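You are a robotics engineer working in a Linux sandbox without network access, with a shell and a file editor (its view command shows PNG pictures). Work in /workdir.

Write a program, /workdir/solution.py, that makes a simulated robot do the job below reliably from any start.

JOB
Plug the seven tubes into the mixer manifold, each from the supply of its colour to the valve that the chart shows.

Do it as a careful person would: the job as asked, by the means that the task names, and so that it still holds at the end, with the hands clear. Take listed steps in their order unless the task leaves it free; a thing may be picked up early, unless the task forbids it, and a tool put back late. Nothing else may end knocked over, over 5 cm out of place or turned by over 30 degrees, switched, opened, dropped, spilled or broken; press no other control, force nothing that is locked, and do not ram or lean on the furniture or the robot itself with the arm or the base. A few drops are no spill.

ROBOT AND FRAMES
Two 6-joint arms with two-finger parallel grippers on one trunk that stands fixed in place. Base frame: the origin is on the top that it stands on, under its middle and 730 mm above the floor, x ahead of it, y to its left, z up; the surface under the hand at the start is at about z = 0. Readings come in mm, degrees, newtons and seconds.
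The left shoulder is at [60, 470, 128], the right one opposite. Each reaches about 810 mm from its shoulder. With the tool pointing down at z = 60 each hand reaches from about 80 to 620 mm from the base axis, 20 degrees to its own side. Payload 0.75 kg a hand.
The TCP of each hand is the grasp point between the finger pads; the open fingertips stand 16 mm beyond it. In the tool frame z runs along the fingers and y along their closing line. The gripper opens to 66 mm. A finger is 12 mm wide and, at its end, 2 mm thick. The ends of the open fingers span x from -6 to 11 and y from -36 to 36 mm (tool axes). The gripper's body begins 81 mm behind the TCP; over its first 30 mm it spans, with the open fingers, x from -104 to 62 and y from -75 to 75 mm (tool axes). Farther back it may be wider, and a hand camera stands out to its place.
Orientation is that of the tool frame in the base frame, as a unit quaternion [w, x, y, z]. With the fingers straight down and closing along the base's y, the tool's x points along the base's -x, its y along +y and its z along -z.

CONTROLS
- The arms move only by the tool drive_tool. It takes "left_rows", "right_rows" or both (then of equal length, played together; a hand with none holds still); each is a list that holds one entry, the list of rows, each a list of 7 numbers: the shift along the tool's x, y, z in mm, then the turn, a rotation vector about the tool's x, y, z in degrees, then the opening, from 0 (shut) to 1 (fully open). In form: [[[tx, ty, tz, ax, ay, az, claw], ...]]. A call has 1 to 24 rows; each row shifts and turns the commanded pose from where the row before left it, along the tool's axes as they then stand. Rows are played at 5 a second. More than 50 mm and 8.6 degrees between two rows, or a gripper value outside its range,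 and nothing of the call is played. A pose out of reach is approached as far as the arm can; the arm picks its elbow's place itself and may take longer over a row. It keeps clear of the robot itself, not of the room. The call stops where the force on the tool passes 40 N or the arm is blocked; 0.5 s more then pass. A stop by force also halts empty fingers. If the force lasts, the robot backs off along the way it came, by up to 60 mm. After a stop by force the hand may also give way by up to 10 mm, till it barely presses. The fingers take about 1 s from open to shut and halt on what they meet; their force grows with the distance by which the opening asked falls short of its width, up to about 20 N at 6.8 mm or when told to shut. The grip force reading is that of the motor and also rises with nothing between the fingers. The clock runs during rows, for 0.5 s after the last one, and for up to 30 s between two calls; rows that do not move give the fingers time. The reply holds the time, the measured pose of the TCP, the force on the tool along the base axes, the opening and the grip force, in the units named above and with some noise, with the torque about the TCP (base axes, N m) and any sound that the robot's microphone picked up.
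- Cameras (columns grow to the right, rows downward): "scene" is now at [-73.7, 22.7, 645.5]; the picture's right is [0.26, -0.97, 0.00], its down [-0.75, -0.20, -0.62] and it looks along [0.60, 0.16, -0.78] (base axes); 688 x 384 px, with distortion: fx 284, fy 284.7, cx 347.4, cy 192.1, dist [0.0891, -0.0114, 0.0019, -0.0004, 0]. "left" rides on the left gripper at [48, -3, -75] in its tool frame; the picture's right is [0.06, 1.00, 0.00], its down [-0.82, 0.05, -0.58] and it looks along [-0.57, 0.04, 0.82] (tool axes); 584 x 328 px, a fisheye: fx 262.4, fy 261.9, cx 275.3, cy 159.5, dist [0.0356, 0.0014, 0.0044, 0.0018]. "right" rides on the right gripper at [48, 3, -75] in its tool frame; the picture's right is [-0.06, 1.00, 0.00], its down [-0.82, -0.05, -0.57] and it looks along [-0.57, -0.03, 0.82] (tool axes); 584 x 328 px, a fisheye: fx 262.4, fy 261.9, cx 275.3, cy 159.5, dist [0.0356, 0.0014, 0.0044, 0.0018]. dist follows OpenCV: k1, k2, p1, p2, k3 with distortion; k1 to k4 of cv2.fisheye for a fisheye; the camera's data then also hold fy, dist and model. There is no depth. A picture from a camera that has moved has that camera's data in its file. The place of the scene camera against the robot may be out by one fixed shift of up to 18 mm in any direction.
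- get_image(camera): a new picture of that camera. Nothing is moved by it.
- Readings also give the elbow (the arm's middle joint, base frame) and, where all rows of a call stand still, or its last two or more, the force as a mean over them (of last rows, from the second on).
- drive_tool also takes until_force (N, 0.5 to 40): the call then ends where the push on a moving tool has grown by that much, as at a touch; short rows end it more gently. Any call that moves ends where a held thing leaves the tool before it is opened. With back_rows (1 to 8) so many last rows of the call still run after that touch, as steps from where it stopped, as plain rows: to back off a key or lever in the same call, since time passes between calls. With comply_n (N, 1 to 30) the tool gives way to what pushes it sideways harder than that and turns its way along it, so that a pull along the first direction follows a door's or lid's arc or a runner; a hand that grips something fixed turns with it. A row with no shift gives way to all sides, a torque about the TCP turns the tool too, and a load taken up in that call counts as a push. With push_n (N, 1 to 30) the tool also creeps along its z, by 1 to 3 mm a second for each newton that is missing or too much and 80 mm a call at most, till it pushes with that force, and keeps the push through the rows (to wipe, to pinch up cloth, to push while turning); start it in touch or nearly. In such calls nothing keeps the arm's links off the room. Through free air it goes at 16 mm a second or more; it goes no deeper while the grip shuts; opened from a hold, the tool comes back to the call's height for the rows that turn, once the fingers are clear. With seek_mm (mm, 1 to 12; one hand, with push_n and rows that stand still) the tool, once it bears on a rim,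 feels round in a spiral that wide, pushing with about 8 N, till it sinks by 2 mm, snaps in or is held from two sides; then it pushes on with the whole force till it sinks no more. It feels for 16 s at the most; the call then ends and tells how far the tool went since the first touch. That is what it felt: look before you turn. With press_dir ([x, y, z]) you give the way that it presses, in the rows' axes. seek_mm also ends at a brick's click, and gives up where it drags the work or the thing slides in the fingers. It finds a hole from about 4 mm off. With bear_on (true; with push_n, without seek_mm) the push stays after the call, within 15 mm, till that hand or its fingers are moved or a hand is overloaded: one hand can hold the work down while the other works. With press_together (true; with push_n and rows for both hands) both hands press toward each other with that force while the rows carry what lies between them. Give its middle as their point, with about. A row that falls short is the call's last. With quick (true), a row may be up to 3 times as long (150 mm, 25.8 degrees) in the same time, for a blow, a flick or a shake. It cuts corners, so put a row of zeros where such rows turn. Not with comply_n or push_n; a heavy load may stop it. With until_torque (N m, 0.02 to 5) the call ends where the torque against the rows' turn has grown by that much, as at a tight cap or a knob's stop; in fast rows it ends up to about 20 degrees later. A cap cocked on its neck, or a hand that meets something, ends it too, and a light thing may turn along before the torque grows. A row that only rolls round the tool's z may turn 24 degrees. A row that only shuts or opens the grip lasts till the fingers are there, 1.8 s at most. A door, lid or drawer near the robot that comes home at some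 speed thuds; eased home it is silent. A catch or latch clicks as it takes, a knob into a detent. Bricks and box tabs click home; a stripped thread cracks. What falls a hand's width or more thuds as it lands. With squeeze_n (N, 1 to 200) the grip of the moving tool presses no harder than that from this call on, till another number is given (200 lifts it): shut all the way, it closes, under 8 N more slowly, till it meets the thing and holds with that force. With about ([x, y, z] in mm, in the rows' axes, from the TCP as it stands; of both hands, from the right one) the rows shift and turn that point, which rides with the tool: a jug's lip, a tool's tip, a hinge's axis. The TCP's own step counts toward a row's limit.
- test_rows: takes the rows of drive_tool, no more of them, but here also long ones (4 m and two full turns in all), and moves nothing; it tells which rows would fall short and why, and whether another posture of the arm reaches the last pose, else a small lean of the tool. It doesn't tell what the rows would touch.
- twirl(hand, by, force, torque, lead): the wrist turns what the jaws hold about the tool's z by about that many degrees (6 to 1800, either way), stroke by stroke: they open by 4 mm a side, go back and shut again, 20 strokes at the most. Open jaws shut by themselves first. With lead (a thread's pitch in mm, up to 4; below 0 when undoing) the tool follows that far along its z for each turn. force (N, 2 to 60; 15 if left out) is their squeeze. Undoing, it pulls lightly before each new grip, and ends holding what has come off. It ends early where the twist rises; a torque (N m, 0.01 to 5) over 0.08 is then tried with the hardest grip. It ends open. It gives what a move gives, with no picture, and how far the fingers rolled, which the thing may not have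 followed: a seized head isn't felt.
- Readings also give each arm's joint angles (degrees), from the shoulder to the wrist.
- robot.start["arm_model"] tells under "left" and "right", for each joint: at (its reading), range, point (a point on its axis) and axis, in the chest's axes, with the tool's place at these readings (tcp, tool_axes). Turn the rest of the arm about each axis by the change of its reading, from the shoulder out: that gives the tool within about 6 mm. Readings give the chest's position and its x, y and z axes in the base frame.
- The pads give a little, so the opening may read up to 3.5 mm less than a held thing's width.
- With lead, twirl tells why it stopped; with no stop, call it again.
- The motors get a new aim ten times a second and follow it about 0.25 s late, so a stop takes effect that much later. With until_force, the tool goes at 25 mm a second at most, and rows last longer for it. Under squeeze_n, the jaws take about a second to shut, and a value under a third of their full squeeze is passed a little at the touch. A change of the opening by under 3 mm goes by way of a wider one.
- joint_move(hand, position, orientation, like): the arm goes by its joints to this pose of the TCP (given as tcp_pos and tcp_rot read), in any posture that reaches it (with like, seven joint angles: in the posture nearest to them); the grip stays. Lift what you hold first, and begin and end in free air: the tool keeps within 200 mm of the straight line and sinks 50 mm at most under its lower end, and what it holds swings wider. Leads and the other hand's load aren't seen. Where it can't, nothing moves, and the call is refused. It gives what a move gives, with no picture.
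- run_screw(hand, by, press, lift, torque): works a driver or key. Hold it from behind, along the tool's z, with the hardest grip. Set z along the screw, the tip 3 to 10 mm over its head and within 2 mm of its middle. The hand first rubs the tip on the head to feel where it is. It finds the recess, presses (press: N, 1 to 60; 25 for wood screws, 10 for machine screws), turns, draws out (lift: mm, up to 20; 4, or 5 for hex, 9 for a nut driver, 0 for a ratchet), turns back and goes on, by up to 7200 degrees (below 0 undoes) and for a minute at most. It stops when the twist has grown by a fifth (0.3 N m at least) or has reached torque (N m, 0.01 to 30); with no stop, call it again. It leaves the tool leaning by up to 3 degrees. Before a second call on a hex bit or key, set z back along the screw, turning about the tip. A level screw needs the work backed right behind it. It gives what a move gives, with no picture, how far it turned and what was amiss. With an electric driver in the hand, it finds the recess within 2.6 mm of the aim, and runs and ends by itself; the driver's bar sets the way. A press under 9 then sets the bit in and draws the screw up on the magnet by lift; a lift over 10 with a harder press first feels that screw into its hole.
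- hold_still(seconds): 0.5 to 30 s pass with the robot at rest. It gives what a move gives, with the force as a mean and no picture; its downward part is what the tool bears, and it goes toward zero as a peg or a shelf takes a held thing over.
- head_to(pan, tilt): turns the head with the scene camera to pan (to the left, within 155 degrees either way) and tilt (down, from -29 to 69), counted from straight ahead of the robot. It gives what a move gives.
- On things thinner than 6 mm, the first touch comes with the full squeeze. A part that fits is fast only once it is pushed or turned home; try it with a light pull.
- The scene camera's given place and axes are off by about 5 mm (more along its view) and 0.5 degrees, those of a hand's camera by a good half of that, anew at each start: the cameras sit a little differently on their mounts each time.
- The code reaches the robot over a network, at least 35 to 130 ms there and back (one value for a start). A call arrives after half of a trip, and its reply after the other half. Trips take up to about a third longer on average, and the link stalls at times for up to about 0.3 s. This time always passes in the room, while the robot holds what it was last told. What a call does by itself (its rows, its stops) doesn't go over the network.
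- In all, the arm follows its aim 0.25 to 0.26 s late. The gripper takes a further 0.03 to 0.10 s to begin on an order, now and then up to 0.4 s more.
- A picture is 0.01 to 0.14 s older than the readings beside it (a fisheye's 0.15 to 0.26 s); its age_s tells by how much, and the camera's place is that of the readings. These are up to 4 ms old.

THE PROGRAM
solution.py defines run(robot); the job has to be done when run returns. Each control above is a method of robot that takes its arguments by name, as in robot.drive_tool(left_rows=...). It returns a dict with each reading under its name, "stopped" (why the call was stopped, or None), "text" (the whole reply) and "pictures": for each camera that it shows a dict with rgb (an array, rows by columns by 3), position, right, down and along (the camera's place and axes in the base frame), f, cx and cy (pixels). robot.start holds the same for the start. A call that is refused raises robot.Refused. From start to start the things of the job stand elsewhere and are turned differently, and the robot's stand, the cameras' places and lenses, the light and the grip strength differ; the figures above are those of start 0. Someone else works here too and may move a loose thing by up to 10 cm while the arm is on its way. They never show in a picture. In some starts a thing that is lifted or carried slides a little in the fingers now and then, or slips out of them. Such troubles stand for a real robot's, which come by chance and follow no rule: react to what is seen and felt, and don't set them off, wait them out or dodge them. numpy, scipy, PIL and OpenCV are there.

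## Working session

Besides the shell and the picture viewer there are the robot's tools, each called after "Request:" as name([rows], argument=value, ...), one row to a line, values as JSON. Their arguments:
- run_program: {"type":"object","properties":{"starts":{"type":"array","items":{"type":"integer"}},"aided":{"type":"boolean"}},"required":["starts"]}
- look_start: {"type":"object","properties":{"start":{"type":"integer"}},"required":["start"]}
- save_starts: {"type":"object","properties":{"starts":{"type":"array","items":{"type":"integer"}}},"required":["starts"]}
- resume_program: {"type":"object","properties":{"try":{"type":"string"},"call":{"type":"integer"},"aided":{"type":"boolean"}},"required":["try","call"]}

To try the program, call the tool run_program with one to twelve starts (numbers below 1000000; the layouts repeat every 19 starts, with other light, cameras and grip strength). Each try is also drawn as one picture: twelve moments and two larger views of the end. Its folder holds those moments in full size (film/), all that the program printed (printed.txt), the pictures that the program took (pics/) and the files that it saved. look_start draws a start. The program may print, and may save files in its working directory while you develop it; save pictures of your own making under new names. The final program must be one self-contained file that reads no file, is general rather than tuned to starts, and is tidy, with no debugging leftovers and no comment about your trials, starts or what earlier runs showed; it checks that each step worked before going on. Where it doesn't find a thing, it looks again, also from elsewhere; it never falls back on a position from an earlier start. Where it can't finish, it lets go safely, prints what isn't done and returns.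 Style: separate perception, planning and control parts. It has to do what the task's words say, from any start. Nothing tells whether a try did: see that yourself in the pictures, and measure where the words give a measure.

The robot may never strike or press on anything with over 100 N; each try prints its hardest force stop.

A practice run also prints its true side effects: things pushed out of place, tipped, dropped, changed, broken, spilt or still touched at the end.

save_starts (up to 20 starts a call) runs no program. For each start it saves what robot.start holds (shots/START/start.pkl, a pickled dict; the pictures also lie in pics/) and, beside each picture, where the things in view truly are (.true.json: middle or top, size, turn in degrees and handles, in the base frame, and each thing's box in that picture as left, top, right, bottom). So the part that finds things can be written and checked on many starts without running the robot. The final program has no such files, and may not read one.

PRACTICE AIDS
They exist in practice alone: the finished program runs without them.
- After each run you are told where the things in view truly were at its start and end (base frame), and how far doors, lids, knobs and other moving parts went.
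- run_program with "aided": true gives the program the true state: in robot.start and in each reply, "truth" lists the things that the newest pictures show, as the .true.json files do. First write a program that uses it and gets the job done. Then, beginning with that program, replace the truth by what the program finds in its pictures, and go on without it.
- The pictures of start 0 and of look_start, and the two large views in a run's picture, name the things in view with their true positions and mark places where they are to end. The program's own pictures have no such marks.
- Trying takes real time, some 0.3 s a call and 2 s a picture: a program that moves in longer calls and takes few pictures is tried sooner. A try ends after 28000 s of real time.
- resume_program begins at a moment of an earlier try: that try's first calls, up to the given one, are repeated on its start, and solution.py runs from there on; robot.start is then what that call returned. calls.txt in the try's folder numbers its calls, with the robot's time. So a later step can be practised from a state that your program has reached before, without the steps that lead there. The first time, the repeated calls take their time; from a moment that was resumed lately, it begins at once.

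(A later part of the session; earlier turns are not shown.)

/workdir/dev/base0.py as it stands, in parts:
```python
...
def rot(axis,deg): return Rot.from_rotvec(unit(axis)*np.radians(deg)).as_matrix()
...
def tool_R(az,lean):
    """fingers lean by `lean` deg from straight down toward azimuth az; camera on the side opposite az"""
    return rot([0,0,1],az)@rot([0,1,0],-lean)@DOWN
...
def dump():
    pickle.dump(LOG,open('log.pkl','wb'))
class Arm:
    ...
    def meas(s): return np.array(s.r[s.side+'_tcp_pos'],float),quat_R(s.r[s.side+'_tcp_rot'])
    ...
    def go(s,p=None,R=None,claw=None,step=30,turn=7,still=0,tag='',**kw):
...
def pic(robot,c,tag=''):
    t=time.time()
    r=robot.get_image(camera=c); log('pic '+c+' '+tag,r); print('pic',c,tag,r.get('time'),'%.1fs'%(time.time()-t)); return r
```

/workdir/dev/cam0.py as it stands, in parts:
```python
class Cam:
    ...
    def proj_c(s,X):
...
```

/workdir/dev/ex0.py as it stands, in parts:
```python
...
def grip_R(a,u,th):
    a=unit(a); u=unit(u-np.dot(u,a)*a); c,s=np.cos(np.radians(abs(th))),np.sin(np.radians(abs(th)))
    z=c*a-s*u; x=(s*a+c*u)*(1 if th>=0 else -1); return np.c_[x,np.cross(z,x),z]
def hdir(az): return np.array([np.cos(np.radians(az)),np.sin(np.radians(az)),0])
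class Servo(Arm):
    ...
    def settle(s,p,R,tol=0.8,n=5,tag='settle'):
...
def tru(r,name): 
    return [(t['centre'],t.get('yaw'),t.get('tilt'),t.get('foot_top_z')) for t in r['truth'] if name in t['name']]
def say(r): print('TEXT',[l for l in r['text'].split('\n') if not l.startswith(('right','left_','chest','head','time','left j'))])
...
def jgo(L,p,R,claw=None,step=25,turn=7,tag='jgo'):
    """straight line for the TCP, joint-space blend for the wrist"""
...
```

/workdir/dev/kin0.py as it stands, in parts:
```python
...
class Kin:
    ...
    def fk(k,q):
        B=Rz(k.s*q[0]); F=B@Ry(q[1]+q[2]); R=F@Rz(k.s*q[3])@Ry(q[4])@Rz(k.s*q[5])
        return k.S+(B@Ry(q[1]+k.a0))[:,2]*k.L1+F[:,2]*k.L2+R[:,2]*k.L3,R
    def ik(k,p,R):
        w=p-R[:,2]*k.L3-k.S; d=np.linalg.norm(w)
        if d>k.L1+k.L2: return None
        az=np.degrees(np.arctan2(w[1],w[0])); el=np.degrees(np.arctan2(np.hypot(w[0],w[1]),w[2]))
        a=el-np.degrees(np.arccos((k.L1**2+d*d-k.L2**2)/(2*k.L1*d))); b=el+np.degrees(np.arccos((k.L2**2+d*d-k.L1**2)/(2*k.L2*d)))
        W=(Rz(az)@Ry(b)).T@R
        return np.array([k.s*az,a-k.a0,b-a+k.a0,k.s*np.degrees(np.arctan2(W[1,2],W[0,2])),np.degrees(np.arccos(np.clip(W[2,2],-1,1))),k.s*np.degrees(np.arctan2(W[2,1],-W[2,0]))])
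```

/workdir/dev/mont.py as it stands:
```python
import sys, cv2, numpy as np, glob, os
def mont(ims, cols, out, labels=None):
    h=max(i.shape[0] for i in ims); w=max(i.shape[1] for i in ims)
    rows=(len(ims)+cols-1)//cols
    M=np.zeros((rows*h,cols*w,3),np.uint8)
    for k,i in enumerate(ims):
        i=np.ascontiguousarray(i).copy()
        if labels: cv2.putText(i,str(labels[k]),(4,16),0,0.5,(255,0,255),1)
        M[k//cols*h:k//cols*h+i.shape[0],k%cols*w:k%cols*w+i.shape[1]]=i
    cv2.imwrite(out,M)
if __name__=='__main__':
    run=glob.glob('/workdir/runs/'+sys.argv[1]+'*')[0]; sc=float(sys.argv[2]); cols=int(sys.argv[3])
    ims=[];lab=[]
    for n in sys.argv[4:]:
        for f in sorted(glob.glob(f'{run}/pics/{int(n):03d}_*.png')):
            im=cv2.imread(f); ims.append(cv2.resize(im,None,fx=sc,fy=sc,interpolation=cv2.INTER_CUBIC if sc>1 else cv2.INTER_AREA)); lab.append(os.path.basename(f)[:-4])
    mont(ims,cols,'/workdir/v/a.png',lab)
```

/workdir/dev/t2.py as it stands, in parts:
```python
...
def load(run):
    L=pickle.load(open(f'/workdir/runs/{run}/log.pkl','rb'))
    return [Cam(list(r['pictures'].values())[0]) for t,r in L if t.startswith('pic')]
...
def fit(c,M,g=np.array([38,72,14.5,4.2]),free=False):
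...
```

```bash
cd /workdir && cut -c1-630 runs/006*/printed.txt | sed 's/pics \[\]//; s/q \[.*\] stop/stop/' | grep -v '^pic\|^ t \|TEXT \[\]'; ls runs/006*/pics/*.png | xargs -n1 basename | tr '\n' ' '
```

```text
dict_keys(['stopped', 'text', 'time', 'left_tcp_pos', 'left_tcp_rot', 'left_contact_force', 'left_ft_torque', 'left_width', 'left_grasp_force', 'left_joint angles', 'left_elbow', 'right_tcp_pos', 'right_tcp_rot', 'right_contact_force', 'right_ft_torque', 'right_width', 'right_grasp_force', 'right_joint angles', 'right_elbow', "left joints allow a turn about the tool's z of", 'chest position', 'chest axes', 'head pan, tilt', 'truth', 'pictures', 'arm_model'])
{'stopped': None, 'text': 'every row is in reach', 'every row is in reach': '', 'truth': [{'name': 'brown tube', 'centre': [448.0, 405.0, 5.0], 'corners': [[347.0, 400.0, 7.0], [347.0, 400.0, 7.0], [550.0, 409.0, 7.0], [550.0, 409.0, 7.0]], 'top_z': 8.0}, {'name': 'brown plug', 'centre': [327.0, 399.0, 7.0], 'size': [15.0, 15.0, 44.0], 'yaw': 94.0, 'tilt': 90, 'foot_top_z': [0.0, 15.0]}, {'name': 'brown plug', 'centre': [570.0, 409.0, 7.0], 'size': [15.0, 15.0, 44.0], 'yaw': 91.0, 'tilt': 90, 'foot_top_z': [0.0, 15.0]}, {'name': 'white tube', 'centre': [261.0, -110.0, 5.0], 'corners': [[160.0, -125.0, 7.0], [160.0, -125.0,
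[-0.6  0.6 -2.3] 24.6
settle t 25.4 cmd [434.8 189.5  68.8] err [-1.4  1.6 -6.6] [ 0.7  0.9 -0.3] F [2.0, 0.0, -0.5] w 13.7 20.1 stop None  0.8s
   -> [-3.8 -0.6 -4. ] [ 0.07 -0.68 -0.09  0.67 -0.04 -0.4 ]
settle t 26.1 cmd [441.2 189.6  76.1] err [ -5.9   1.8 -11.5] [ 0.9  1.2 -0.2] F [-1.3, 0.2, 0.0] w 13.7 20.0 stop None  0.8s
   -> [-1.9 -0.3 -1.6] [ 0.02 -0.68 -0.33  0.67 -0.01 -0.4 ]
settle t 26.9 cmd [442.6 189.3  76.4] err [ -6.4   2.  -10.8] [ 0.5  1.4 -0.3] F [-2.6, 0.5, -0.2] w 13.7 20.1 stop None  0.8s
   -> [-1.  -0.4 -0.6] [ 0.02 -0.68 -0.5   0.36 -0.01  0.08]
settle t 27.6 cmd [443.1 189.5  76.6] err [ -6.4   2.3 -11. ] [ 0.6  1.7 -0. ] F [-1.8, -0.2, -0.6] w 13.7 20.0 stop None  0.8s
   -> [-0.5  0.1 -0.6] [ 0.02 -0.68 -0.57  0.31 -0.01 -0.01]
settle t 28.4 cmd [443.7 189.1  77.4] err [ -5.2   2.5 -10.5] [ 0.9  1.7 -0.1] F [-2.6, 1.1, -0.2] w 13.7 19.6 stop None  0.8s
   -> [ 1.3 -0.1  0.7] [ 0.02 -0.68 -0.34  0.31 -0.01 -0.3 ]
[([491.0, 128.0, 106.0], None, None, None), ([441.0, 179.0, 59.0], 3.0, 1, [37.0, 81.0]), ([556.0, 61.0, 49.0], 80.0, 40, [26.0, 73.0])]
   -> [ 0.5 -0.5 -4.6] [0.13, 0.19, 3.81] [([440.0, 179.0, 54.0], 3.0, 2, [32.0, 76.0]), ([558.0, 56.0, 52.0], 76.0, 45, [29.0, 75.0])]
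   -> [ 0.5 -2.  -4.9] [-0.31, -0.03, 7.64] [([441.0, 177.0, 54.0], 3.0, 4, [31.0, 76.0]), ([540.0, 37.0, 46.0], 60.0, 44, [23.0, 69.0])]
   -> [ 0.3 -3.2 -5.2] [-0.35, -0.33, 9.16] [([440.0, 176.0, 54.0], 3.0, 6, [31.0, 76.0]), ([535.0, 32.0, 42.0], 57.0, 43, [19.0, 65.0])]
   -> [-0.3 -6.1 -6.1] [-0.08, -1.19, 10.63] [([440.0, 173.0, 53.0], 2.0, 14, [29.0, 76.0]), ([467.0, -2.0, 24.0], 16.0, 39, [2.0, 47.0])]
   -> [-1.4 -8.6 -8.5] [-0.36, -2.83, 10.86] [([439.0, 170.0, 51.0], 1.0, 22, [28.0, 75.0]), ([465.0, -12.0, 19.0], 14.0, 40, [-3.0, 41.0])]
   -> [ -1.6 -10.2 -10.8] [1.66, -5.0, 10.97] [([438.0, 167.0, 49.0], 1.0, 28, [26.0, 73.0]), ([464.0, -24.0, 18.0], 12.0, 44, [-3.0, 39.0])]
   -> [ -1.7 -11.  -13.7] [2.75, -5.38, 9.73] [([438.0, 166.0, 47.0], 1.0, 30, [24.0, 70.0]), ([463.0, -29.0, 17.0], 12.0, 47, [-3.0, 38.0])]
   -> [ -1.1 -10.5 -15.2] [0.07, -3.21, 12.44] [([439.0, 167.0, 46.0], 1.0, 30, [23.0, 70.0]), ([464.0, -29.0, 17.0], 12.0, 47, [-3.0, 38.0])]
[([448.0, 71.0, 74.0], None, None, None), ([439.0, 166.0, 47.0], 1.0, 29, [24.0, 70.0]), ([464.0, -29.0, 17.0], 12.0, 47, [-4.0, 38.0])]
[([453.0, 36.0, 33.0], None, None, None), ([446.0, 156.0, 40.0], 1.0, 85, [28.0, 52.0]), ([458.0, -84.0, 9.0], 15.0, 75, [-6.0, 25.0])]
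41.8 [([446.0, 156.0, 40.0], 1.0, 85, [28.0, 52.0]), ([458.0, -84.0, 9.0], 15.0, 75, [-6.0, 25.0])]
43.1 [([446.0, 156.0, 40.0], 1.0, 85, [28.0, 52.0]), ([458.0, -84.0, 9.0], 15.0, 75, [-6.0, 25.0])]
44.3 [([446.0, 156.0, 40.0], 1.0, 85, [28.0, 52.0]), ([458.0, -84.0, 9.0], 15.0, 75, [-6.0, 25.0])]
45.6 [([446.0, 156.0, 40.0], 1.0, 85, [28.0, 52.0]), ([458.0, -84.0, 9.0], 15.0, 75, [-6.0, 25.0])]
46.8 [([446.0, 156.0, 40.0], 1.0, 85, [28.0, 52.0]), ([458.0, -84.0, 9.0], 15.0, 75, [-6.0, 25.0])]
48.0 [([446.0, 156.0, 40.0], 1.0, 85, [28.0, 52.0]), ([458.0, -84.0, 9.0], 15.0, 75, [-6.0, 25.0])]
49.3 [([446.0, 156.0, 40.0], 1.0, 85, [28.0, 52.0]), ([458.0, -84.0, 9.0], 15.0, 75, [-6.0, 25.0])]
50.5 [([446.0, 156.0, 40.0], 1.0, 85, [28.0, 52.0]), ([458.0, -84.0, 9.0], 15.0, 75, [-6.0, 25.0])]
51.8 [([446.0, 156.0, 40.0], 1.0, 85, [28.0, 52.0]), ([458.0, -84.0, 9.0], 15.0, 75, [-6.0, 25.0])]
53.0 [([446.0, 156.0, 40.0], 1.0, 85, [28.0, 52.0]), ([458.0, -84.0, 9.0], 15.0, 75, [-6.0, 25.0])]
54.3 [([446.0, 156.0, 40.0], 1.0, 85, [28.0, 52.0]), ([458.0, -84.0, 9.0], 15.0, 75, [-6.0, 25.0])]
55.5 [([446.0, 156.0, 40.0], 1.0, 85, [28.0, 52.0]), ([458.0, -84.0, 9.0], 15.0, 75, [-6.0, 25.0])]
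56.8 [([446.0, 156.0, 40.0], 1.0, 85, [28.0, 52.0]), ([458.0, -84.0, 9.0], 15.0, 75, [-6.0, 25.0])]
58.0 [([446.0, 156.0, 40.0], 1.0, 85, [28.0, 52.0]), ([458.0, -84.0, 9.0], 15.0, 75, [-6.0, 25.0])]
59.2 [([446.0, 156.0, 40.0], 1.0, 85, [28.0, 52.0]), ([458.0, -84.0, 9.0], 15.0, 75, [-6.0, 25.0])]
60.5 [([446.0, 156.0, 40.0], 1.0, 85, [28.0, 52.0]), ([458.0, -84.0, 9.0], 15.0, 75, [-6.0, 25.0])]
61.7 [([446.0, 156.0, 40.0], 1.0, 85, [28.0, 52.0]), ([458.0, -84.0, 9.0], 15.0, 75, [-6.0, 25.0])]
63.0 [([446.0, 156.0, 40.0], 1.0, 85, [28.0, 52.0]), ([458.0, -84.0, 9.0], 15.0, 75, [-6.0, 25.0])]
64.2 [([446.0, 156.0, 40.0], 1.0, 85, [28.0, 52.0]), ([458.0, -84.0, 9.0], 15.0, 75, [-6.0, 25.0])]
65.5 [([446.0, 156.0, 40.0], 1.0, 85, [28.0, 52.0]), ([458.0, -84.0, 9.0], 15.0, 75, [-6.0, 25.0])]
66.7 [([446.0, 156.0, 40.0], 1.0, 85, [28.0, 52.0]), ([458.0, -84.0, 9.0], 15.0, 75, [-6.0, 25.0])]
68.0 [([446.0, 156.0, 40.0], 1.0, 85, [28.0, 52.0]), ([458.0, -84.0, 9.0], 15.0, 75, [-6.0, 25.0])]
69.2 [([446.0, 156.0, 40.0], 1.0, 85, [28.0, 52.0]), ([458.0, -84.0, 9.0], 15.0, 75, [-6.0, 25.0])]
70.5 [([446.0, 156.0, 40.0], 1.0, 85, [28.0, 52.0]), ([458.0, -84.0, 9.0], 15.0, 75, [-6.0, 25.0])]
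71.7 [([446.0, 156.0, 40.0], 1.0, 85, [28.0, 52.0]), ([458.0, -84.0, 9.0], 15.0, 75, [-6.0, 25.0])]
                                                                                                                                                                                                                                                                                                                                                                                                                                                                                                                                                                                                                                                      
036_left.png 047_left.png 051_scene.png 082_left.png 083_scene.png 
```

```bash
cd /workdir && python3 -c "
import cv2,numpy as np
a=[cv2.resize(cv2.imread(f'runs/006_start0/pics/{n:03d}_left.png')[0:190,180:380],None,fx=4,fy=4,interpolation=cv2.INTER_CUBIC) for n in (36,47)]
cv2.imwrite('v/a.png',np.hstack(a))"
```

```text
(no output)
```

View /workdir/v/a.png

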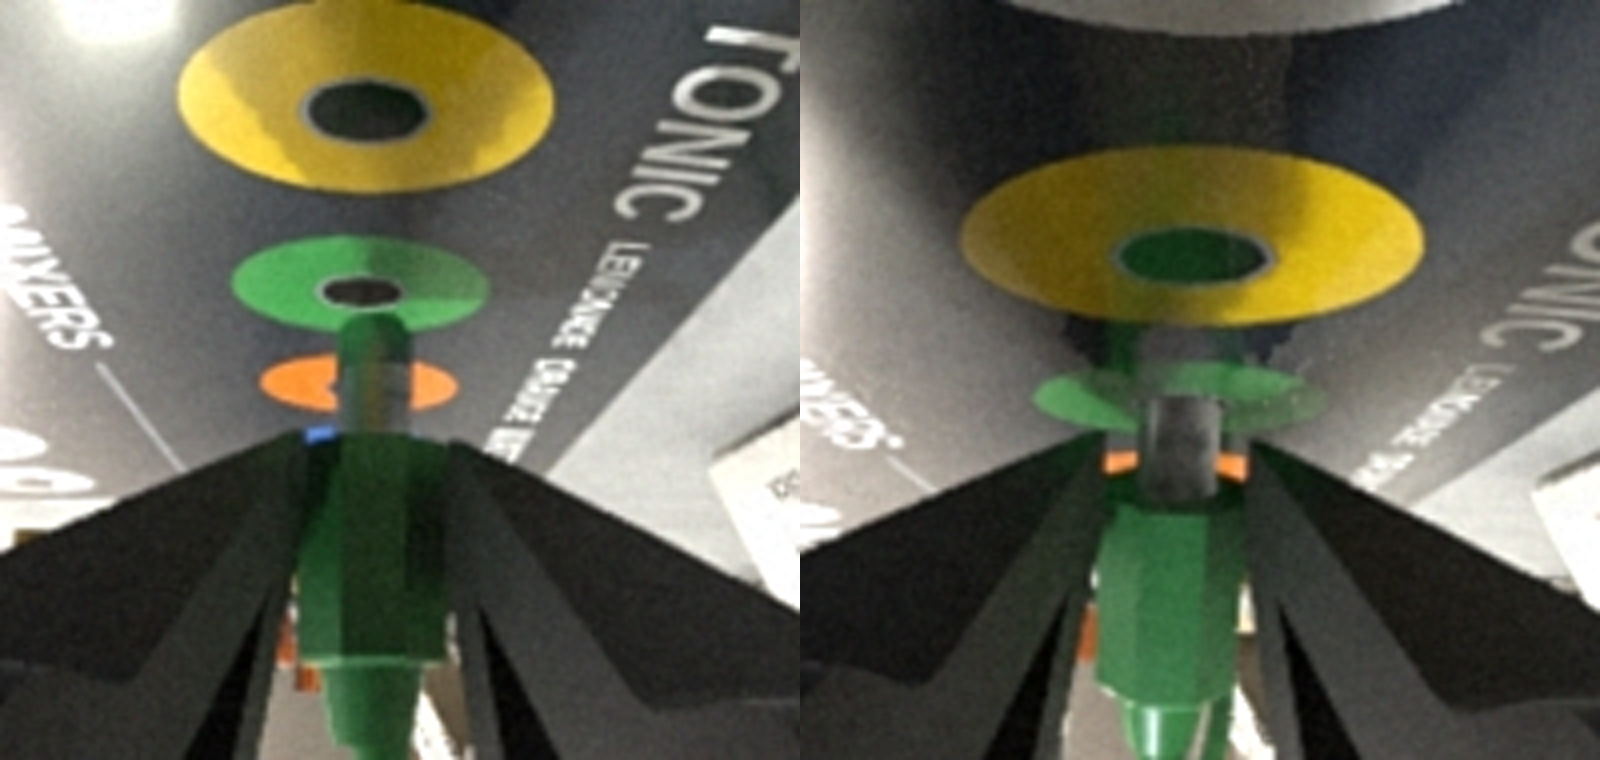

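```bash
cd /workdir/dev && cat > t3.py <<'EOF'
from t2 import *
P=load('005_start0')
def crop(c,x,y,w,h,k,pts=()):
    im=cv2.resize(c.rgb[y:y+h,x:x+w,::-1],None,fx=k,fy=k,interpolation=cv2.INTER_CUBIC)
    for u in pts: cv2.circle(im,tuple(int(v) for v in np.round((u-[x,y]+.5)*k-.5)),2,(255,0,255),-1)
    return im
c=P[-1]; Rn,tn,_=fit(c,[395,173,1.7])
pts=c.proj_c(np.array([[36,y,z] for z in range(0,45,7) for y in(-7.5,0,7.5)])@Rn.T+tn)
mont([crop(P[1],255,70,64,128,7),crop(c,310,225,56,56,16,pts)],2,'../v/a.png')
EOF
python3 t3.py
```

```text
[-3.76 -1.08 12.57  0.75 -0.04 -3.97 72.   14.5   4.2 ] 80 0.2558818670570752 cam in board [-458.62 -159.49  603.22]
```

View /workdir/v/a.png

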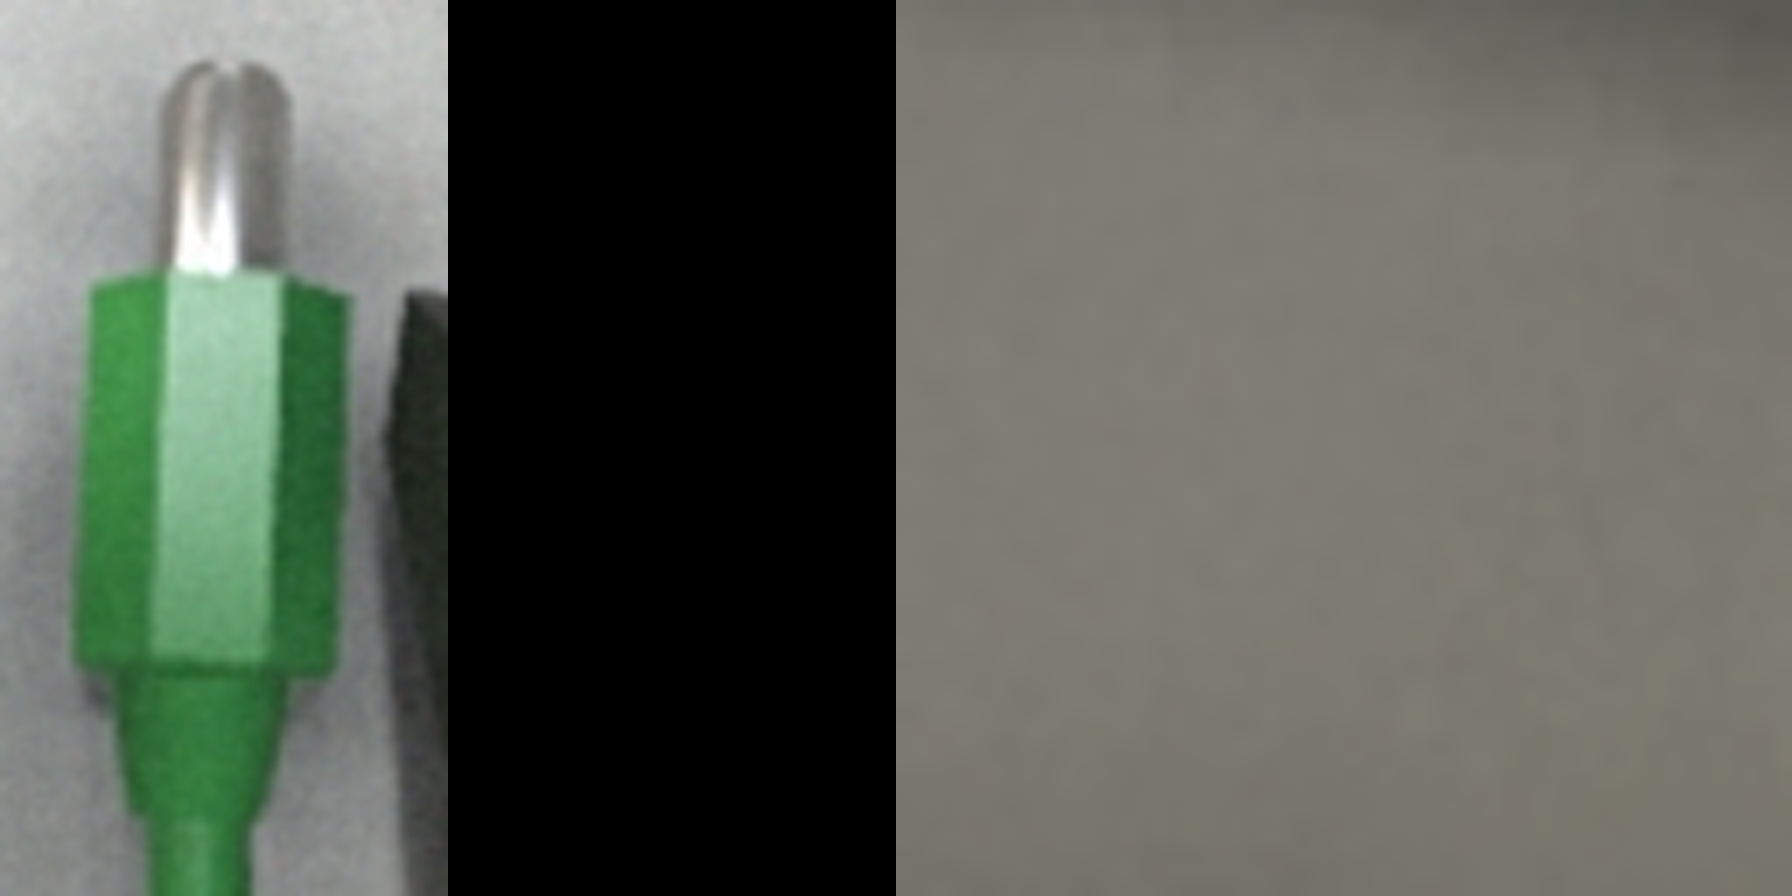

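```bash
cd /workdir/dev && cat > e5.py <<'EOF'
def run(robot):
    L=Servo(robot,'left'); Rr=Servo(robot,'right')
    try:
        a=np.array([-1,0.02,0]); R=grip_R(a,Z,52); c=np.array([227+3,1,7.5])
        low=np.array([-6,0,16.])
        p=c-a*7-[0,-3,6.5]-R@low
        jgo(L,p+[0,0,170],R,claw=0.45)
        L.go(p+[0,0,10],R); L.go(p-[0,0,15],step=2,until_force=3); 
        import re
        k=int(re.search(r'row (\d+)',L.r['stopped']).group(1)); L.p=np.array([p[0],p[1],L.meas()[0][2]])
        L.go(claw=0,still=1); pic(robot,'left'); print(tru(L.r,'green'))
        mp,mR=L.meas(); g=mR.T@(np.array([227,mp[1],7.5])+a*22-mp); print('tip',g)
        L.go(p+[0,50,230],R)
        R=grip_R(-Z,hdir(90),52)
        jgo(L,np.array([300,170,230]),R); L.go([400,170,130],R)
        S=np.array([438.5,176,29])
        L.go(S+[0,0,25]-R@g,R)
        jgo(Rr,np.array([300,0,220.]),tool_R(45,25)); Rr.go([335,105,95],tool_R(40,25))
        L.settle(S+[0,0,6]-R@g,R); pic(robot,'left'); pic(robot,'right'); print(tru(L.r,'green'))
        print('STATE',L.p.tolist(),L.R.tolist(),L.mid.tolist())
        L.go(L.p-[0,0,16],step=2,until_force=3); say(L.r); pic(robot,'left'); pic(robot,'right'); print(tru(L.r,'green'))
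        L.go(still=3,push_n=10,seek_mm=5,press_dir=list(map(float,R.T@-Z))); say(L.r); pic(robot,'left'); pic(robot,'right'); print(tru(L.r,'green'))
    finally:
        dump()
    print(' '*3000)
EOF
cat base0.py kin0.py cam0.py ex0.py e5.py > ../solution.py
cat > last.sh <<'EOF'
#!/bin/bash
d=$(ls -d /workdir/runs/* | tail -1); echo $d
cut -c1-${1:-330} $d/printed.txt | sed 's/pics \[\]//; s/q \[.*\] stop/stop/' | grep -v '^pic\|TEXT \[\]\|^ *$'; ls $d/pics/*.png | xargs -n1 basename | tr '\n' ' '
EOF
chmod +x last.sh
```

```text
(no output)
```

Request:
run_program(starts=[0], aided=true)

```text
start 0: the program ran to its end; ended at 45 s after 22 calls; force stops 0; side effects: mx tube lemonade a is still touched; picture: runs/007_start0/film.png
truly, at the start (base frame, mm): brown tube middle [448.0, 405.0, 5.0]; brown plug middle [327.0, 399.0, 7.0], turned 94.0 degrees; brown plug middle [570.0, 409.0, 7.0], turned 91.0 degrees; white tube middle [261.0, -110.0, 5.0]; white plug middle [140.0, -128.0, 7.0], turned 98.0 degrees; white plug middle [382.0, -93.0, 7.0], turned 98.0 degrees; yellow tube middle [481.0, 481.0, 5.0]; yellow plug middle [359.0, 475.0, 7.0], turned 93.0 degrees; yellow plug middle [603.0, 487.0, 7.0], turned 93.0 degrees; green tube middle [349.0, -2.0, 5.0]; green plug middle [227.0, 1.0, 7.0], turned 89.0 degrees; green plug middle [471.0, -5.0, 7.0], turned 89.0 degrees; orange tube middle [366.0, 370.0, 5.0]; orange plug middle [244.0, 368.0, 7.0], turned 91.0 degrees; orange plug middle [488.0, 373.0, 7.0], turned 91.0 degrees; blue tube middle [369.0, -52.0, 5.0]
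truly, at the end (base frame, mm): brown tube middle [448.0, 405.0, 5.0]; brown plug middle [327.0, 399.0, 7.0], turned 94.0 degrees; white tube middle [261.0, -110.0, 5.0]; white plug middle [140.0, -128.0, 7.0], turned 98.0 degrees; white plug middle [382.0, -93.0, 7.0], turned 98.0 degrees; yellow tube middle [481.0, 481.0, 5.0]; yellow plug middle [359.0, 475.0, 7.0], turned 93.0 degrees; green tube middle [492.0, 116.0, 96.0]; green plug middle [452.0, 179.0, 54.0], turned 2.0 degrees; green plug middle [549.0, 40.0, 38.0], turned 61.0 degrees; orange tube middle [366.0, 370.0, 5.0]; orange plug middle [244.0, 368.0, 7.0], turned 91.0 degrees; orange plug middle [488.0, 373.0, 7.0], turned 91.0 degrees; blue tube middle [369.0, -52.0, 5.0]; blue plug middle [248.0, -39.0, 7.0], turned 84.0 degrees; blue plug middle [491.0, -65.0, 7.0], turned 84.0 degrees
```

```bash
/workdir/dev/last.sh 500
```

```text
/workdir/runs/007_start0
jgo [ 1.28 -0.26 -1.9 ] [57.1, 50.2, 0.0, 26.4, 35.8, 121.4, 70.5] [ 56.94  49.54  27.47  36.42 120.95  70.  ]
 t 5.8 cmd [242.1   3.8  27.3] err [1.6 0.2 2.3] [ 0.2 -0.7 -0.1] F [0.6, -1.4, 1.4] w 30.0 0.2 stop None  0.7s
 t 8.4 cmd [242.1   3.8   2.3] err [ 2.3  0.2 11.8] [ 0.2 -0.6 -0.1] F [-1.3, 2.0, 0.9] w 30.0 0.1 stop stopped in row 10 (left hand): the force on the tool changed by as much as was asked; the commanded pose now lies on the row's line, as far along as the tool got  1.2s
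 t 9.7 cmd [242.1   3.8  14.1] err [1.3 1.8 1. ] [ 0.7 -0.1 -0.2] F [-2.9, 4.6, 0.3] w 13.7 19.9 stop None  0.8s
[([349.0, -2.0, 5.0], None, None, None), ([227.0, 2.0, 8.0], 88.0, 90, [0.0, 15.0]), ([471.0, -5.0, 7.0], 89.0, 90, [0.0, 15.0])]
tip [25.62 -0.56 29.59]
 t 11.9 cmd [242.1  53.8 247.3] err [  2.8  -3.3 -10.7] [ 2.   0.6 -0.1] F [-0.7, -0.8, -1.6] w 13.7 19.4 stop None  1.8s
jgo [ 0.4 -1.2  0.5] [31.0, -12.6, 0.0, 117.8, 53.3, 56.9, -82.6] [ 30.72 -13.06 118.68  54.42  56.4  -83.74]
 t 18.2 cmd [400. 170. 130.] err [-3.4  0.2  3.7] [ 0.5  0.3 -0.1] F [-2.9, 1.7, -0.5] w 13.7 20.0 stop None  1.5s
 t 19.2 cmd [439.1 183.5  92.4] err [-0.6  0.1  4.7] [0.5 0.2 0.1] F [-3.4, 0.4, 1.0] w 13.7 19.8 stop None  1.1s
jgo [-1.1 -1.7 -3.6] [66.6, 18.0, 0.0, 71.3, -10.4, 68.6, 23.2] [66.28 17.76 71.19 -9.53 67.85 23.06]
 t 25.6 cmd [335. 105.  95.] err [ 0.8 -3.1 -5.1] [-1.  -0.1  0. ] F [-3.7, -7.7, -1.5] w 65.9 0.1 stop None  2.1s
settle t 26.4 cmd [438.6 185.   69.2] err [ 2.4 -2.1 10.9] [ 0.4 -0.6 -0.3] F [0.7, -0.5, 1.7] w 13.7 20.3 stop None  0.9s
   -> [ 1.94 -0.65  6.69] [-0.11 -0.1   0.42  0.88 -0.08 -1.21]
settle t 27.2 cmd [437.3 185.5  65.3] err [ 1.7 -3.1  8.9] [ 0.  -0.4 -0.4] F [0.9, -0.5, 0.9] w 13.7 19.9 stop None  0.9s
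   -> [-0.06 -1.15  0.79] [-0.17 -0.11  0.5   0.84 -0.13 -1.31]
settle t 27.9 cmd [437.9 186.3  70.5] err [ 1.3 -2.2  2.8] [ 0.2  0.3 -0.2] F [1.3, -1.1, -0.9] w 13.7 20.2 stop None  0.9s
   -> [ 0.14  0.55 -0.11] [-0.15 -0.11  0.47  0.84 -0.09 -1.31]
[([491.0, 128.0, 110.0], None, None, None), ([442.0, 177.0, 60.0], 2.0, 1, [38.0, 82.0]), ([562.0, 60.0, 61.0], 81.0, 44, [38.0, 84.0])]
STATE [437.85472795767686, 186.28137071867772, 70.54284786951008] [[0.002159193608983569, 0.999973254392534, 0.006987730859405], [0.6136846003871009, 0.004192142275321519, -0.7895401428622031], [-0.7895483196934077, 0.00599303285057058, -0.6136591353728621]] [-0.15027639125593878, -0.11227535730634206, 0.47000379410436033, 0.8429440198365028, -0.08678002675928695, -1.3095742987496153]
 t 30.2 cmd [437.9 186.3  54.5] err [ 0.8 -1.  13. ] [-0.  -0.1 -0.4] F [0.1, 0.0, 2.6] w 13.7 20.0 stop stopped in row 8 (left hand): the force on the tool changed by as much as was asked; the commanded pose now lies on the row's line, as far along as the tool got  2.5s
TEXT ["stopped in row 8 (left hand): the force on the tool changed by as much as was asked; the commanded pose now lies on the row's line, as far along as the tool got"]
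[([488.0, 129.0, 104.0], None, None, None), ([441.0, 178.0, 54.0], 2.0, 1, [32.0, 76.0]), ([558.0, 59.0, 54.0], 79.0, 44, [30.0, 77.0])]
 t 45.3 cmd [437.9 186.3  54.5] err [11.2 -1.2 11. ] [-0.8 -0.3  0.6] F [4.0, 0.3, 7.1] w 14.0 20.2 stop None  16.2s
TEXT ['the left tool went since the first touch: [9.7, 0.3, -1.5]']
[([493.0, 116.0, 96.0], None, None, None), ([452.0, 179.0, 54.0], 2.0, 6, [31.0, 77.0]), ([551.0, 40.0, 39.0], 62.0, 40, [15.0, 62.0])]
000_left.png 000_right.png 000_scene.png 006_left.png 019_left.png 020_right.png 023_left.png 024_right.png 027_left.png 028_right.png 
```

```bash
cd /workdir && python3 -c "
import cv2,numpy as np
rd=lambda n:cv2.imread(f'runs/007_start0/pics/{n}.png')
up=lambda a,k:cv2.resize(a,None,fx=k,fy=k,interpolation=cv2.INTER_CUBIC)
import sys; sys.path.append('dev'); from mont import mont
mont([up(rd('020_right')[::-1,::-1],1.5),up(rd('024_right')[::-1,::-1][100:223,200:419],4),up(rd('023_left')[40:163,170:389],4),up(rd('028_right')[::-1,::-1][100:223,200:419],4)],2,'v/a.png')"
```

```text
(no output)
```

View /workdir/v/a.png

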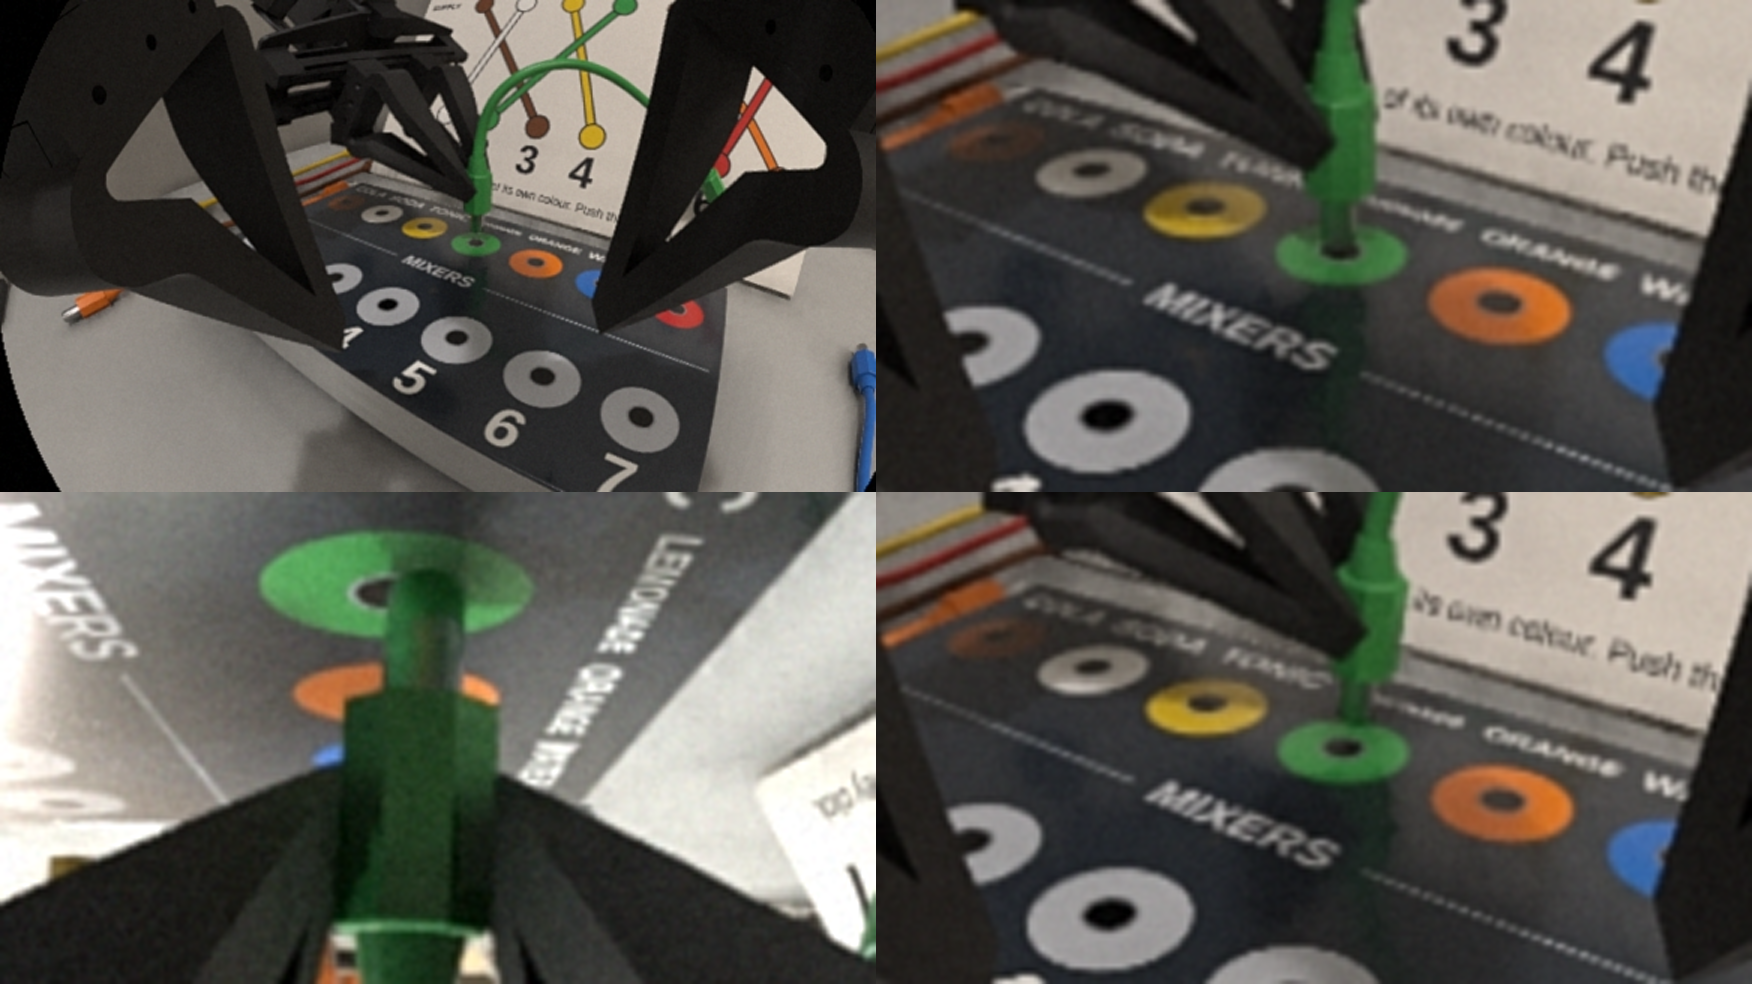

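```bash
cd /workdir/dev && tail -10 ../runs/007_start0/calls.txt | tr '\n' ';'; cat > e6.py <<'EOF'
def run(robot):
    L=Servo(robot,'left')
    try:
        R=grip_R(-Z,hdir(90),52); L.claw=0
        mp,mR=L.meas()
        L.p=np.array([437.85472795767686, 186.28137071867772, 70.54284786951008]); L.R=np.array([[0.002159193608983569, 0.999973254392534, 0.006987730859405], [0.6136846003871009, 0.004192142275321519, -0.7895401428622031], [-0.7895483196934077, 0.00599303285057058, -0.6136591353728621]]); L.mid=np.array([-0.15027639125593878, -0.11227535730634206, 0.47000379410436033, 0.8429440198365028, -0.08678002675928695, -1.3095742987496153])
        p=mp+[-3.7,-2.5,-3]
        L.settle(p,R,tol=0.6); pic(robot,'left'); pic(robot,'right'); print(tru(L.r,'green'))
        for k in range(1,10):
            qs=L.K.ik(p-Z*3*k,R); d=np.sign(qs-L.K.ik(p-Z*3*(k-1),R))*[0,1,1,1,1,1]
            L.go(*L.K.fk(qs+L.mid+L.half*d),still=2); say(L.r); print('   ->',L.meas()[0]-p,L.r['left_mean force'],tru(L.r,'green')[1:])
        pic(robot,'left'); pic(robot,'right')
        L.go(claw=0.4,still=2); print(tru(L.r,'green'))
        L.go(L.p-R[:,2]*60); print(tru(L.r,'green'))
        for k in range(12):
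            r=robot.hold_still(seconds=0.5 if k<8 else 5); print(r['time'],tru(r,'green')[1:])
        pic(robot,'left'); pic(robot,'right')
    finally:
        dump()
    print(' '*3000)
EOF
cat base0.py kin0.py cam0.py ex0.py e6.py > ../solution.py
```

```text
13 27.2 s drive_tool;14 27.9 s drive_tool;15 27.9 s get_image;16 28.0 s get_image;17 30.2 s drive_tool;18 30.3 s get_image;19 30.3 s get_image;20 45.3 s drive_tool;21 45.4 s get_image;22 45.4 s get_image;
```

Request:
resume_program(try="007_start0", call=14, aided=true)

```text
start 0: the program ran to its end; ended at 74 s after 31 calls; force stops 0; side effects: none; picture: runs/008_start0/film.png
truly, at the start (base frame, mm): brown tube middle [448.0, 405.0, 5.0]; brown plug middle [327.0, 399.0, 7.0], turned 94.0 degrees; brown plug middle [570.0, 409.0, 7.0], turned 91.0 degrees; white tube middle [261.0, -110.0, 5.0]; white plug middle [140.0, -128.0, 7.0], turned 98.0 degrees; white plug middle [382.0, -93.0, 7.0], turned 98.0 degrees; yellow tube middle [481.0, 481.0, 5.0]; yellow plug middle [359.0, 475.0, 7.0], turned 93.0 degrees; yellow plug middle [603.0, 487.0, 7.0], turned 93.0 degrees; green tube middle [349.0, -2.0, 5.0]; green plug middle [227.0, 1.0, 7.0], turned 89.0 degrees; green plug middle [471.0, -5.0, 7.0], turned 89.0 degrees; orange tube middle [366.0, 370.0, 5.0]; orange plug middle [244.0, 368.0, 7.0], turned 91.0 degrees; orange plug middle [488.0, 373.0, 7.0], turned 91.0 degrees; blue tube middle [369.0, -52.0, 5.0]
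truly, at the end (base frame, mm): brown tube middle [448.0, 405.0, 5.0]; brown plug middle [327.0, 399.0, 7.0], turned 94.0 degrees; white tube middle [261.0, -110.0, 5.0]; white plug middle [140.0, -128.0, 7.0], turned 98.0 degrees; white plug middle [382.0, -93.0, 7.0], turned 98.0 degrees; yellow tube middle [481.0, 481.0, 5.0]; yellow plug middle [359.0, 475.0, 7.0], turned 93.0 degrees; green tube middle [484.0, 119.0, 87.0]; green plug middle [439.0, 175.0, 40.0], turned 2.0 degrees; green plug middle [548.0, 45.0, 34.0], turned 70.0 degrees; orange tube middle [366.0, 370.0, 5.0]; orange plug middle [244.0, 368.0, 7.0], turned 91.0 degrees; orange plug middle [488.0, 373.0, 7.0], turned 91.0 degrees; blue tube middle [369.0, -52.0, 5.0]; blue plug middle [248.0, -39.0, 7.0], turned 84.0 degrees; blue plug middle [491.0, -65.0, 7.0], turned 84.0 degrees
```

```bash
/workdir/dev/last.sh 300 | grep -v '^ t \|^settle'
```

```text
/workdir/runs/008_start0
   -> [-0.3  1.4 -0.4] [-0.07 -0.11  0.5   1.14 -0.22 -1.52]
   -> [0.4 0.2 0.2] [-0.05 -0.11  0.5   1.12 -0.18 -1.64]
[([488.0, 126.0, 107.0], None, None, None), ([439.0, 175.0, 57.0], 2.0, 1, [35.0, 79.0]), ([560.0, 59.0, 57.0], 83.0, 44, [34.0, 80.0])]
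   -> [-1.2  0.  -2.1] [0.88, 0.07, 1.27] [([437.0, 175.0, 55.0], 2.0, 1, [32.0, 77.0]), ([560.0, 60.0, 57.0], 83.0, 45, [34.0, 80.0])]
   -> [ 0.   0.8 -4.5] [0.71, 0.06, 2.14] [([439.0, 176.0, 52.0], 2.0, 1, [30.0, 74.0]), ([557.0, 59.0, 51.0], 81.0, 43, [28.0, 75.0])]
   -> [ 0.   1.  -6.5] [0.07, 1.11, 3.91] [([439.0, 176.0, 50.0], 2.0, 1, [28.0, 72.0]), ([557.0, 59.0, 51.0], 81.0, 43, [28.0, 75.0])]
   -> [ 0.   1.1 -9. ] [-0.22, 1.05, 4.36] [([439.0, 176.0, 48.0], 2.0, 1, [25.0, 70.0]), ([556.0, 56.0, 49.0], 78.0, 44, [26.0, 72.0])]
   -> [  0.2   0.9 -10.4] [-1.22, 2.5, 6.46] [([439.0, 176.0, 46.0], 2.0, 1, [24.0, 69.0]), ([556.0, 56.0, 49.0], 78.0, 44, [26.0, 72.0])]
   -> [  0.3   0.4 -11.7] [-2.77, 3.04, 8.85] [([439.0, 175.0, 45.0], 2.0, 1, [23.0, 67.0]), ([555.0, 52.0, 47.0], 75.0, 45, [24.0, 70.0])]
   -> [  0.7  -0.2 -12.8] [-4.36, 3.36, 12.16] [([439.0, 175.0, 44.0], 2.0, 2, [22.0, 66.0]), ([552.0, 48.0, 42.0], 73.0, 44, [19.0, 65.0])]
TEXT ['heard: snap']
   -> [  0.7  -0.3 -16.5] [-3.2, 3.66, 10.76] [([439.0, 175.0, 40.0], 2.0, 2, [18.0, 63.0]), ([548.0, 46.0, 34.0], 71.0, 42, [11.0, 57.0])]
   -> [  0.8  -0.4 -16.7] [-5.83, 6.57, 15.36] [([439.0, 175.0, 40.0], 2.0, 2, [18.0, 63.0]), ([548.0, 46.0, 34.0], 71.0, 42, [11.0, 57.0])]
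[([484.0, 119.0, 87.0], None, None, None), ([439.0, 175.0, 40.0], 2.0, 2, [18.0, 63.0]), ([548.0, 45.0, 34.0], 70.0, 42, [10.0, 57.0])]
[([484.0, 119.0, 87.0], None, None, None), ([439.0, 175.0, 40.0], 2.0, 2, [18.0, 63.0]), ([548.0, 45.0, 34.0], 70.0, 42, [10.0, 57.0])]
43.8 [([439.0, 175.0, 40.0], 2.0, 2, [18.0, 63.0]), ([548.0, 45.0, 34.0], 70.0, 42, [10.0, 57.0])]
44.9 [([439.0, 175.0, 40.0], 2.0, 2, [18.0, 63.0]), ([548.0, 45.0, 34.0], 70.0, 42, [10.0, 57.0])]
45.9 [([439.0, 175.0, 40.0], 2.0, 2, [18.0, 63.0]), ([548.0, 45.0, 34.0], 70.0, 42, [10.0, 57.0])]
47.1 [([439.0, 175.0, 40.0], 2.0, 2, [18.0, 63.0]), ([548.0, 45.0, 34.0], 70.0, 42, [10.0, 57.0])]
48.2 [([439.0, 175.0, 40.0], 2.0, 2, [18.0, 63.0]), ([548.0, 45.0, 34.0], 70.0, 42, [10.0, 57.0])]
49.2 [([439.0, 175.0, 40.0], 2.0, 2, [18.0, 63.0]), ([548.0, 45.0, 34.0], 70.0, 42, [10.0, 57.0])]
50.3 [([439.0, 175.0, 40.0], 2.0, 2, [18.0, 63.0]), ([548.0, 45.0, 34.0], 70.0, 42, [10.0, 57.0])]
51.3 [([439.0, 175.0, 40.0], 2.0, 2, [18.0, 63.0]), ([548.0, 45.0, 34.0], 70.0, 42, [10.0, 57.0])]
56.9 [([439.0, 175.0, 40.0], 2.0, 2, [18.0, 63.0]), ([548.0, 45.0, 34.0], 70.0, 42, [10.0, 57.0])]
62.4 [([439.0, 175.0, 40.0], 2.0, 2, [18.0, 63.0]), ([548.0, 45.0, 34.0], 70.0, 42, [10.0, 57.0])]
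68.0 [([439.0, 175.0, 40.0], 2.0, 2, [18.0, 63.0]), ([548.0, 45.0, 34.0], 70.0, 42, [10.0, 57.0])]
73.5 [([439.0, 175.0, 40.0], 2.0, 2, [18.0, 63.0]), ([548.0, 45.0, 34.0], 70.0, 42, [10.0, 57.0])]
023_left.png 024_right.png 035_left.png 036_right.png 057_left.png 058_right.png 
```

```bash
cd /workdir/dev && cat > e7.py <<'EOF'
def run(robot):
    L=Servo(robot,'left')
    try:
        a=np.array([-1,0.02,0]); TH=-42; R=grip_R(a,Z,TH); c=np.array([227+3,1,7.5])
        low=np.array([6,0,16.])
        p=c-a*2-[0,-3,6.5]-R@low
        jgo(L,p+[0,0,170],R,claw=0.45)
        L.go(p+[0,0,40],R); pic(robot,'left')
        L.go(p+[0,0,10],R); L.go(p-[0,0,15],step=2,until_force=3); 
        L.p=np.array([p[0],p[1],L.meas()[0][2]]); pic(robot,'left')
        L.go(claw=0,still=1); pic(robot,'left'); print(tru(L.r,'green'))
        mp,mR=L.meas(); g=mR.T@(np.array([227,mp[1],7.5])+a*22-mp); print('tip',g)
        L.go(p+[0,50,230],R)
        R=grip_R(-Z,hdir(90),TH)
        jgo(L,np.array([300,170,230]),R); L.go([300,170,150],R)
        def st(r):
            t=[x for x in r['truth'] if 'green' in x['name']]
            if len(t)<3: return None
            d=np.array(t[2]['centre'])-t[1]['centre']; return int(np.degrees(np.arctan2(d[1],d[0]))),int(np.hypot(*d[:2])),int(d[2]),t[1]['tilt']
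        for tilt,az in [(0,0),(3,-90),(3,-135),(3,180),(5,180),(2,180),(0,0),(3,90),(3,0),(0,0)]:
            L.go(R=rot(np.cross(Z,hdir(az)),tilt)@R)
            print('TILT',tilt,az,[st(L.r)]+[st(robot.hold_still(seconds=s)) for s in (0.5,1,3,6)])
        L.go(R=rot(np.cross(Z,hdir(-90)),6)@R,still=8); L.go(R=rot(np.cross(Z,hdir(180)),5)@R,still=8)
        R=L.R
        S=np.array([435,174,29])
        L.go(S+[0,0,45]-R@g,R,still=2); pic(robot,'left'); pic(robot,'scene')
        L.go(S+[0,0,10]-R@g,R,still=2); pic(robot,'left'); print(tru(L.r,'green'))
    finally:
        dump()
    print(' '*3000)
EOF
cat base0.py kin0.py cam0.py ex0.py e7.py > ../solution.py
```

```text
(no output)
```

Request:
run_program(starts=[0], aided=true)

```text
start 0: the program ran to its end; ended at 167 s after 70 calls; force stops 0; side effects: mx tube lemonade a is still touched; picture: runs/009_start0/film.png
truly, at the start (base frame, mm): brown tube middle [448.0, 405.0, 5.0]; brown plug middle [327.0, 399.0, 7.0], turned 94.0 degrees; brown plug middle [570.0, 409.0, 7.0], turned 91.0 degrees; white tube middle [261.0, -110.0, 5.0]; white plug middle [140.0, -128.0, 7.0], turned 98.0 degrees; white plug middle [382.0, -93.0, 7.0], turned 98.0 degrees; yellow tube middle [481.0, 481.0, 5.0]; yellow plug middle [359.0, 475.0, 7.0], turned 93.0 degrees; yellow plug middle [603.0, 487.0, 7.0], turned 93.0 degrees; green tube middle [349.0, -2.0, 5.0]; green plug middle [227.0, 1.0, 7.0], turned 89.0 degrees; green plug middle [471.0, -5.0, 7.0], turned 89.0 degrees; orange tube middle [366.0, 370.0, 5.0]; orange plug middle [244.0, 368.0, 7.0], turned 91.0 degrees; orange plug middle [488.0, 373.0, 7.0], turned 91.0 degrees; blue tube middle [369.0, -52.0, 5.0]
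truly, at the end (base frame, mm): brown tube middle [448.0, 405.0, 5.0]; brown plug middle [327.0, 399.0, 7.0], turned 94.0 degrees; brown plug middle [570.0, 409.0, 7.0], turned 91.0 degrees; white tube middle [261.0, -110.0, 5.0]; white plug middle [140.0, -128.0, 7.0], turned 98.0 degrees; white plug middle [382.0, -93.0, 7.0], turned 98.0 degrees; yellow tube middle [481.0, 481.0, 5.0]; yellow plug middle [359.0, 475.0, 7.0], turned 93.0 degrees; yellow plug middle [603.0, 487.0, 7.0], turned 93.0 degrees; green tube middle [359.0, 163.0, 92.0]; green plug middle [435.0, 173.0, 62.0], turned 1.0 degrees; green plug middle [274.0, 155.0, 20.0], turned -167.0 degrees; orange tube middle [366.0, 370.0, 5.0]; orange plug middle [244.0, 368.0, 7.0], turned 91.0 degrees; blue tube middle [369.0, -52.0, 5.0]; blue plug middle [248.0, -39.0, 7.0], turned 84.0 degrees
```

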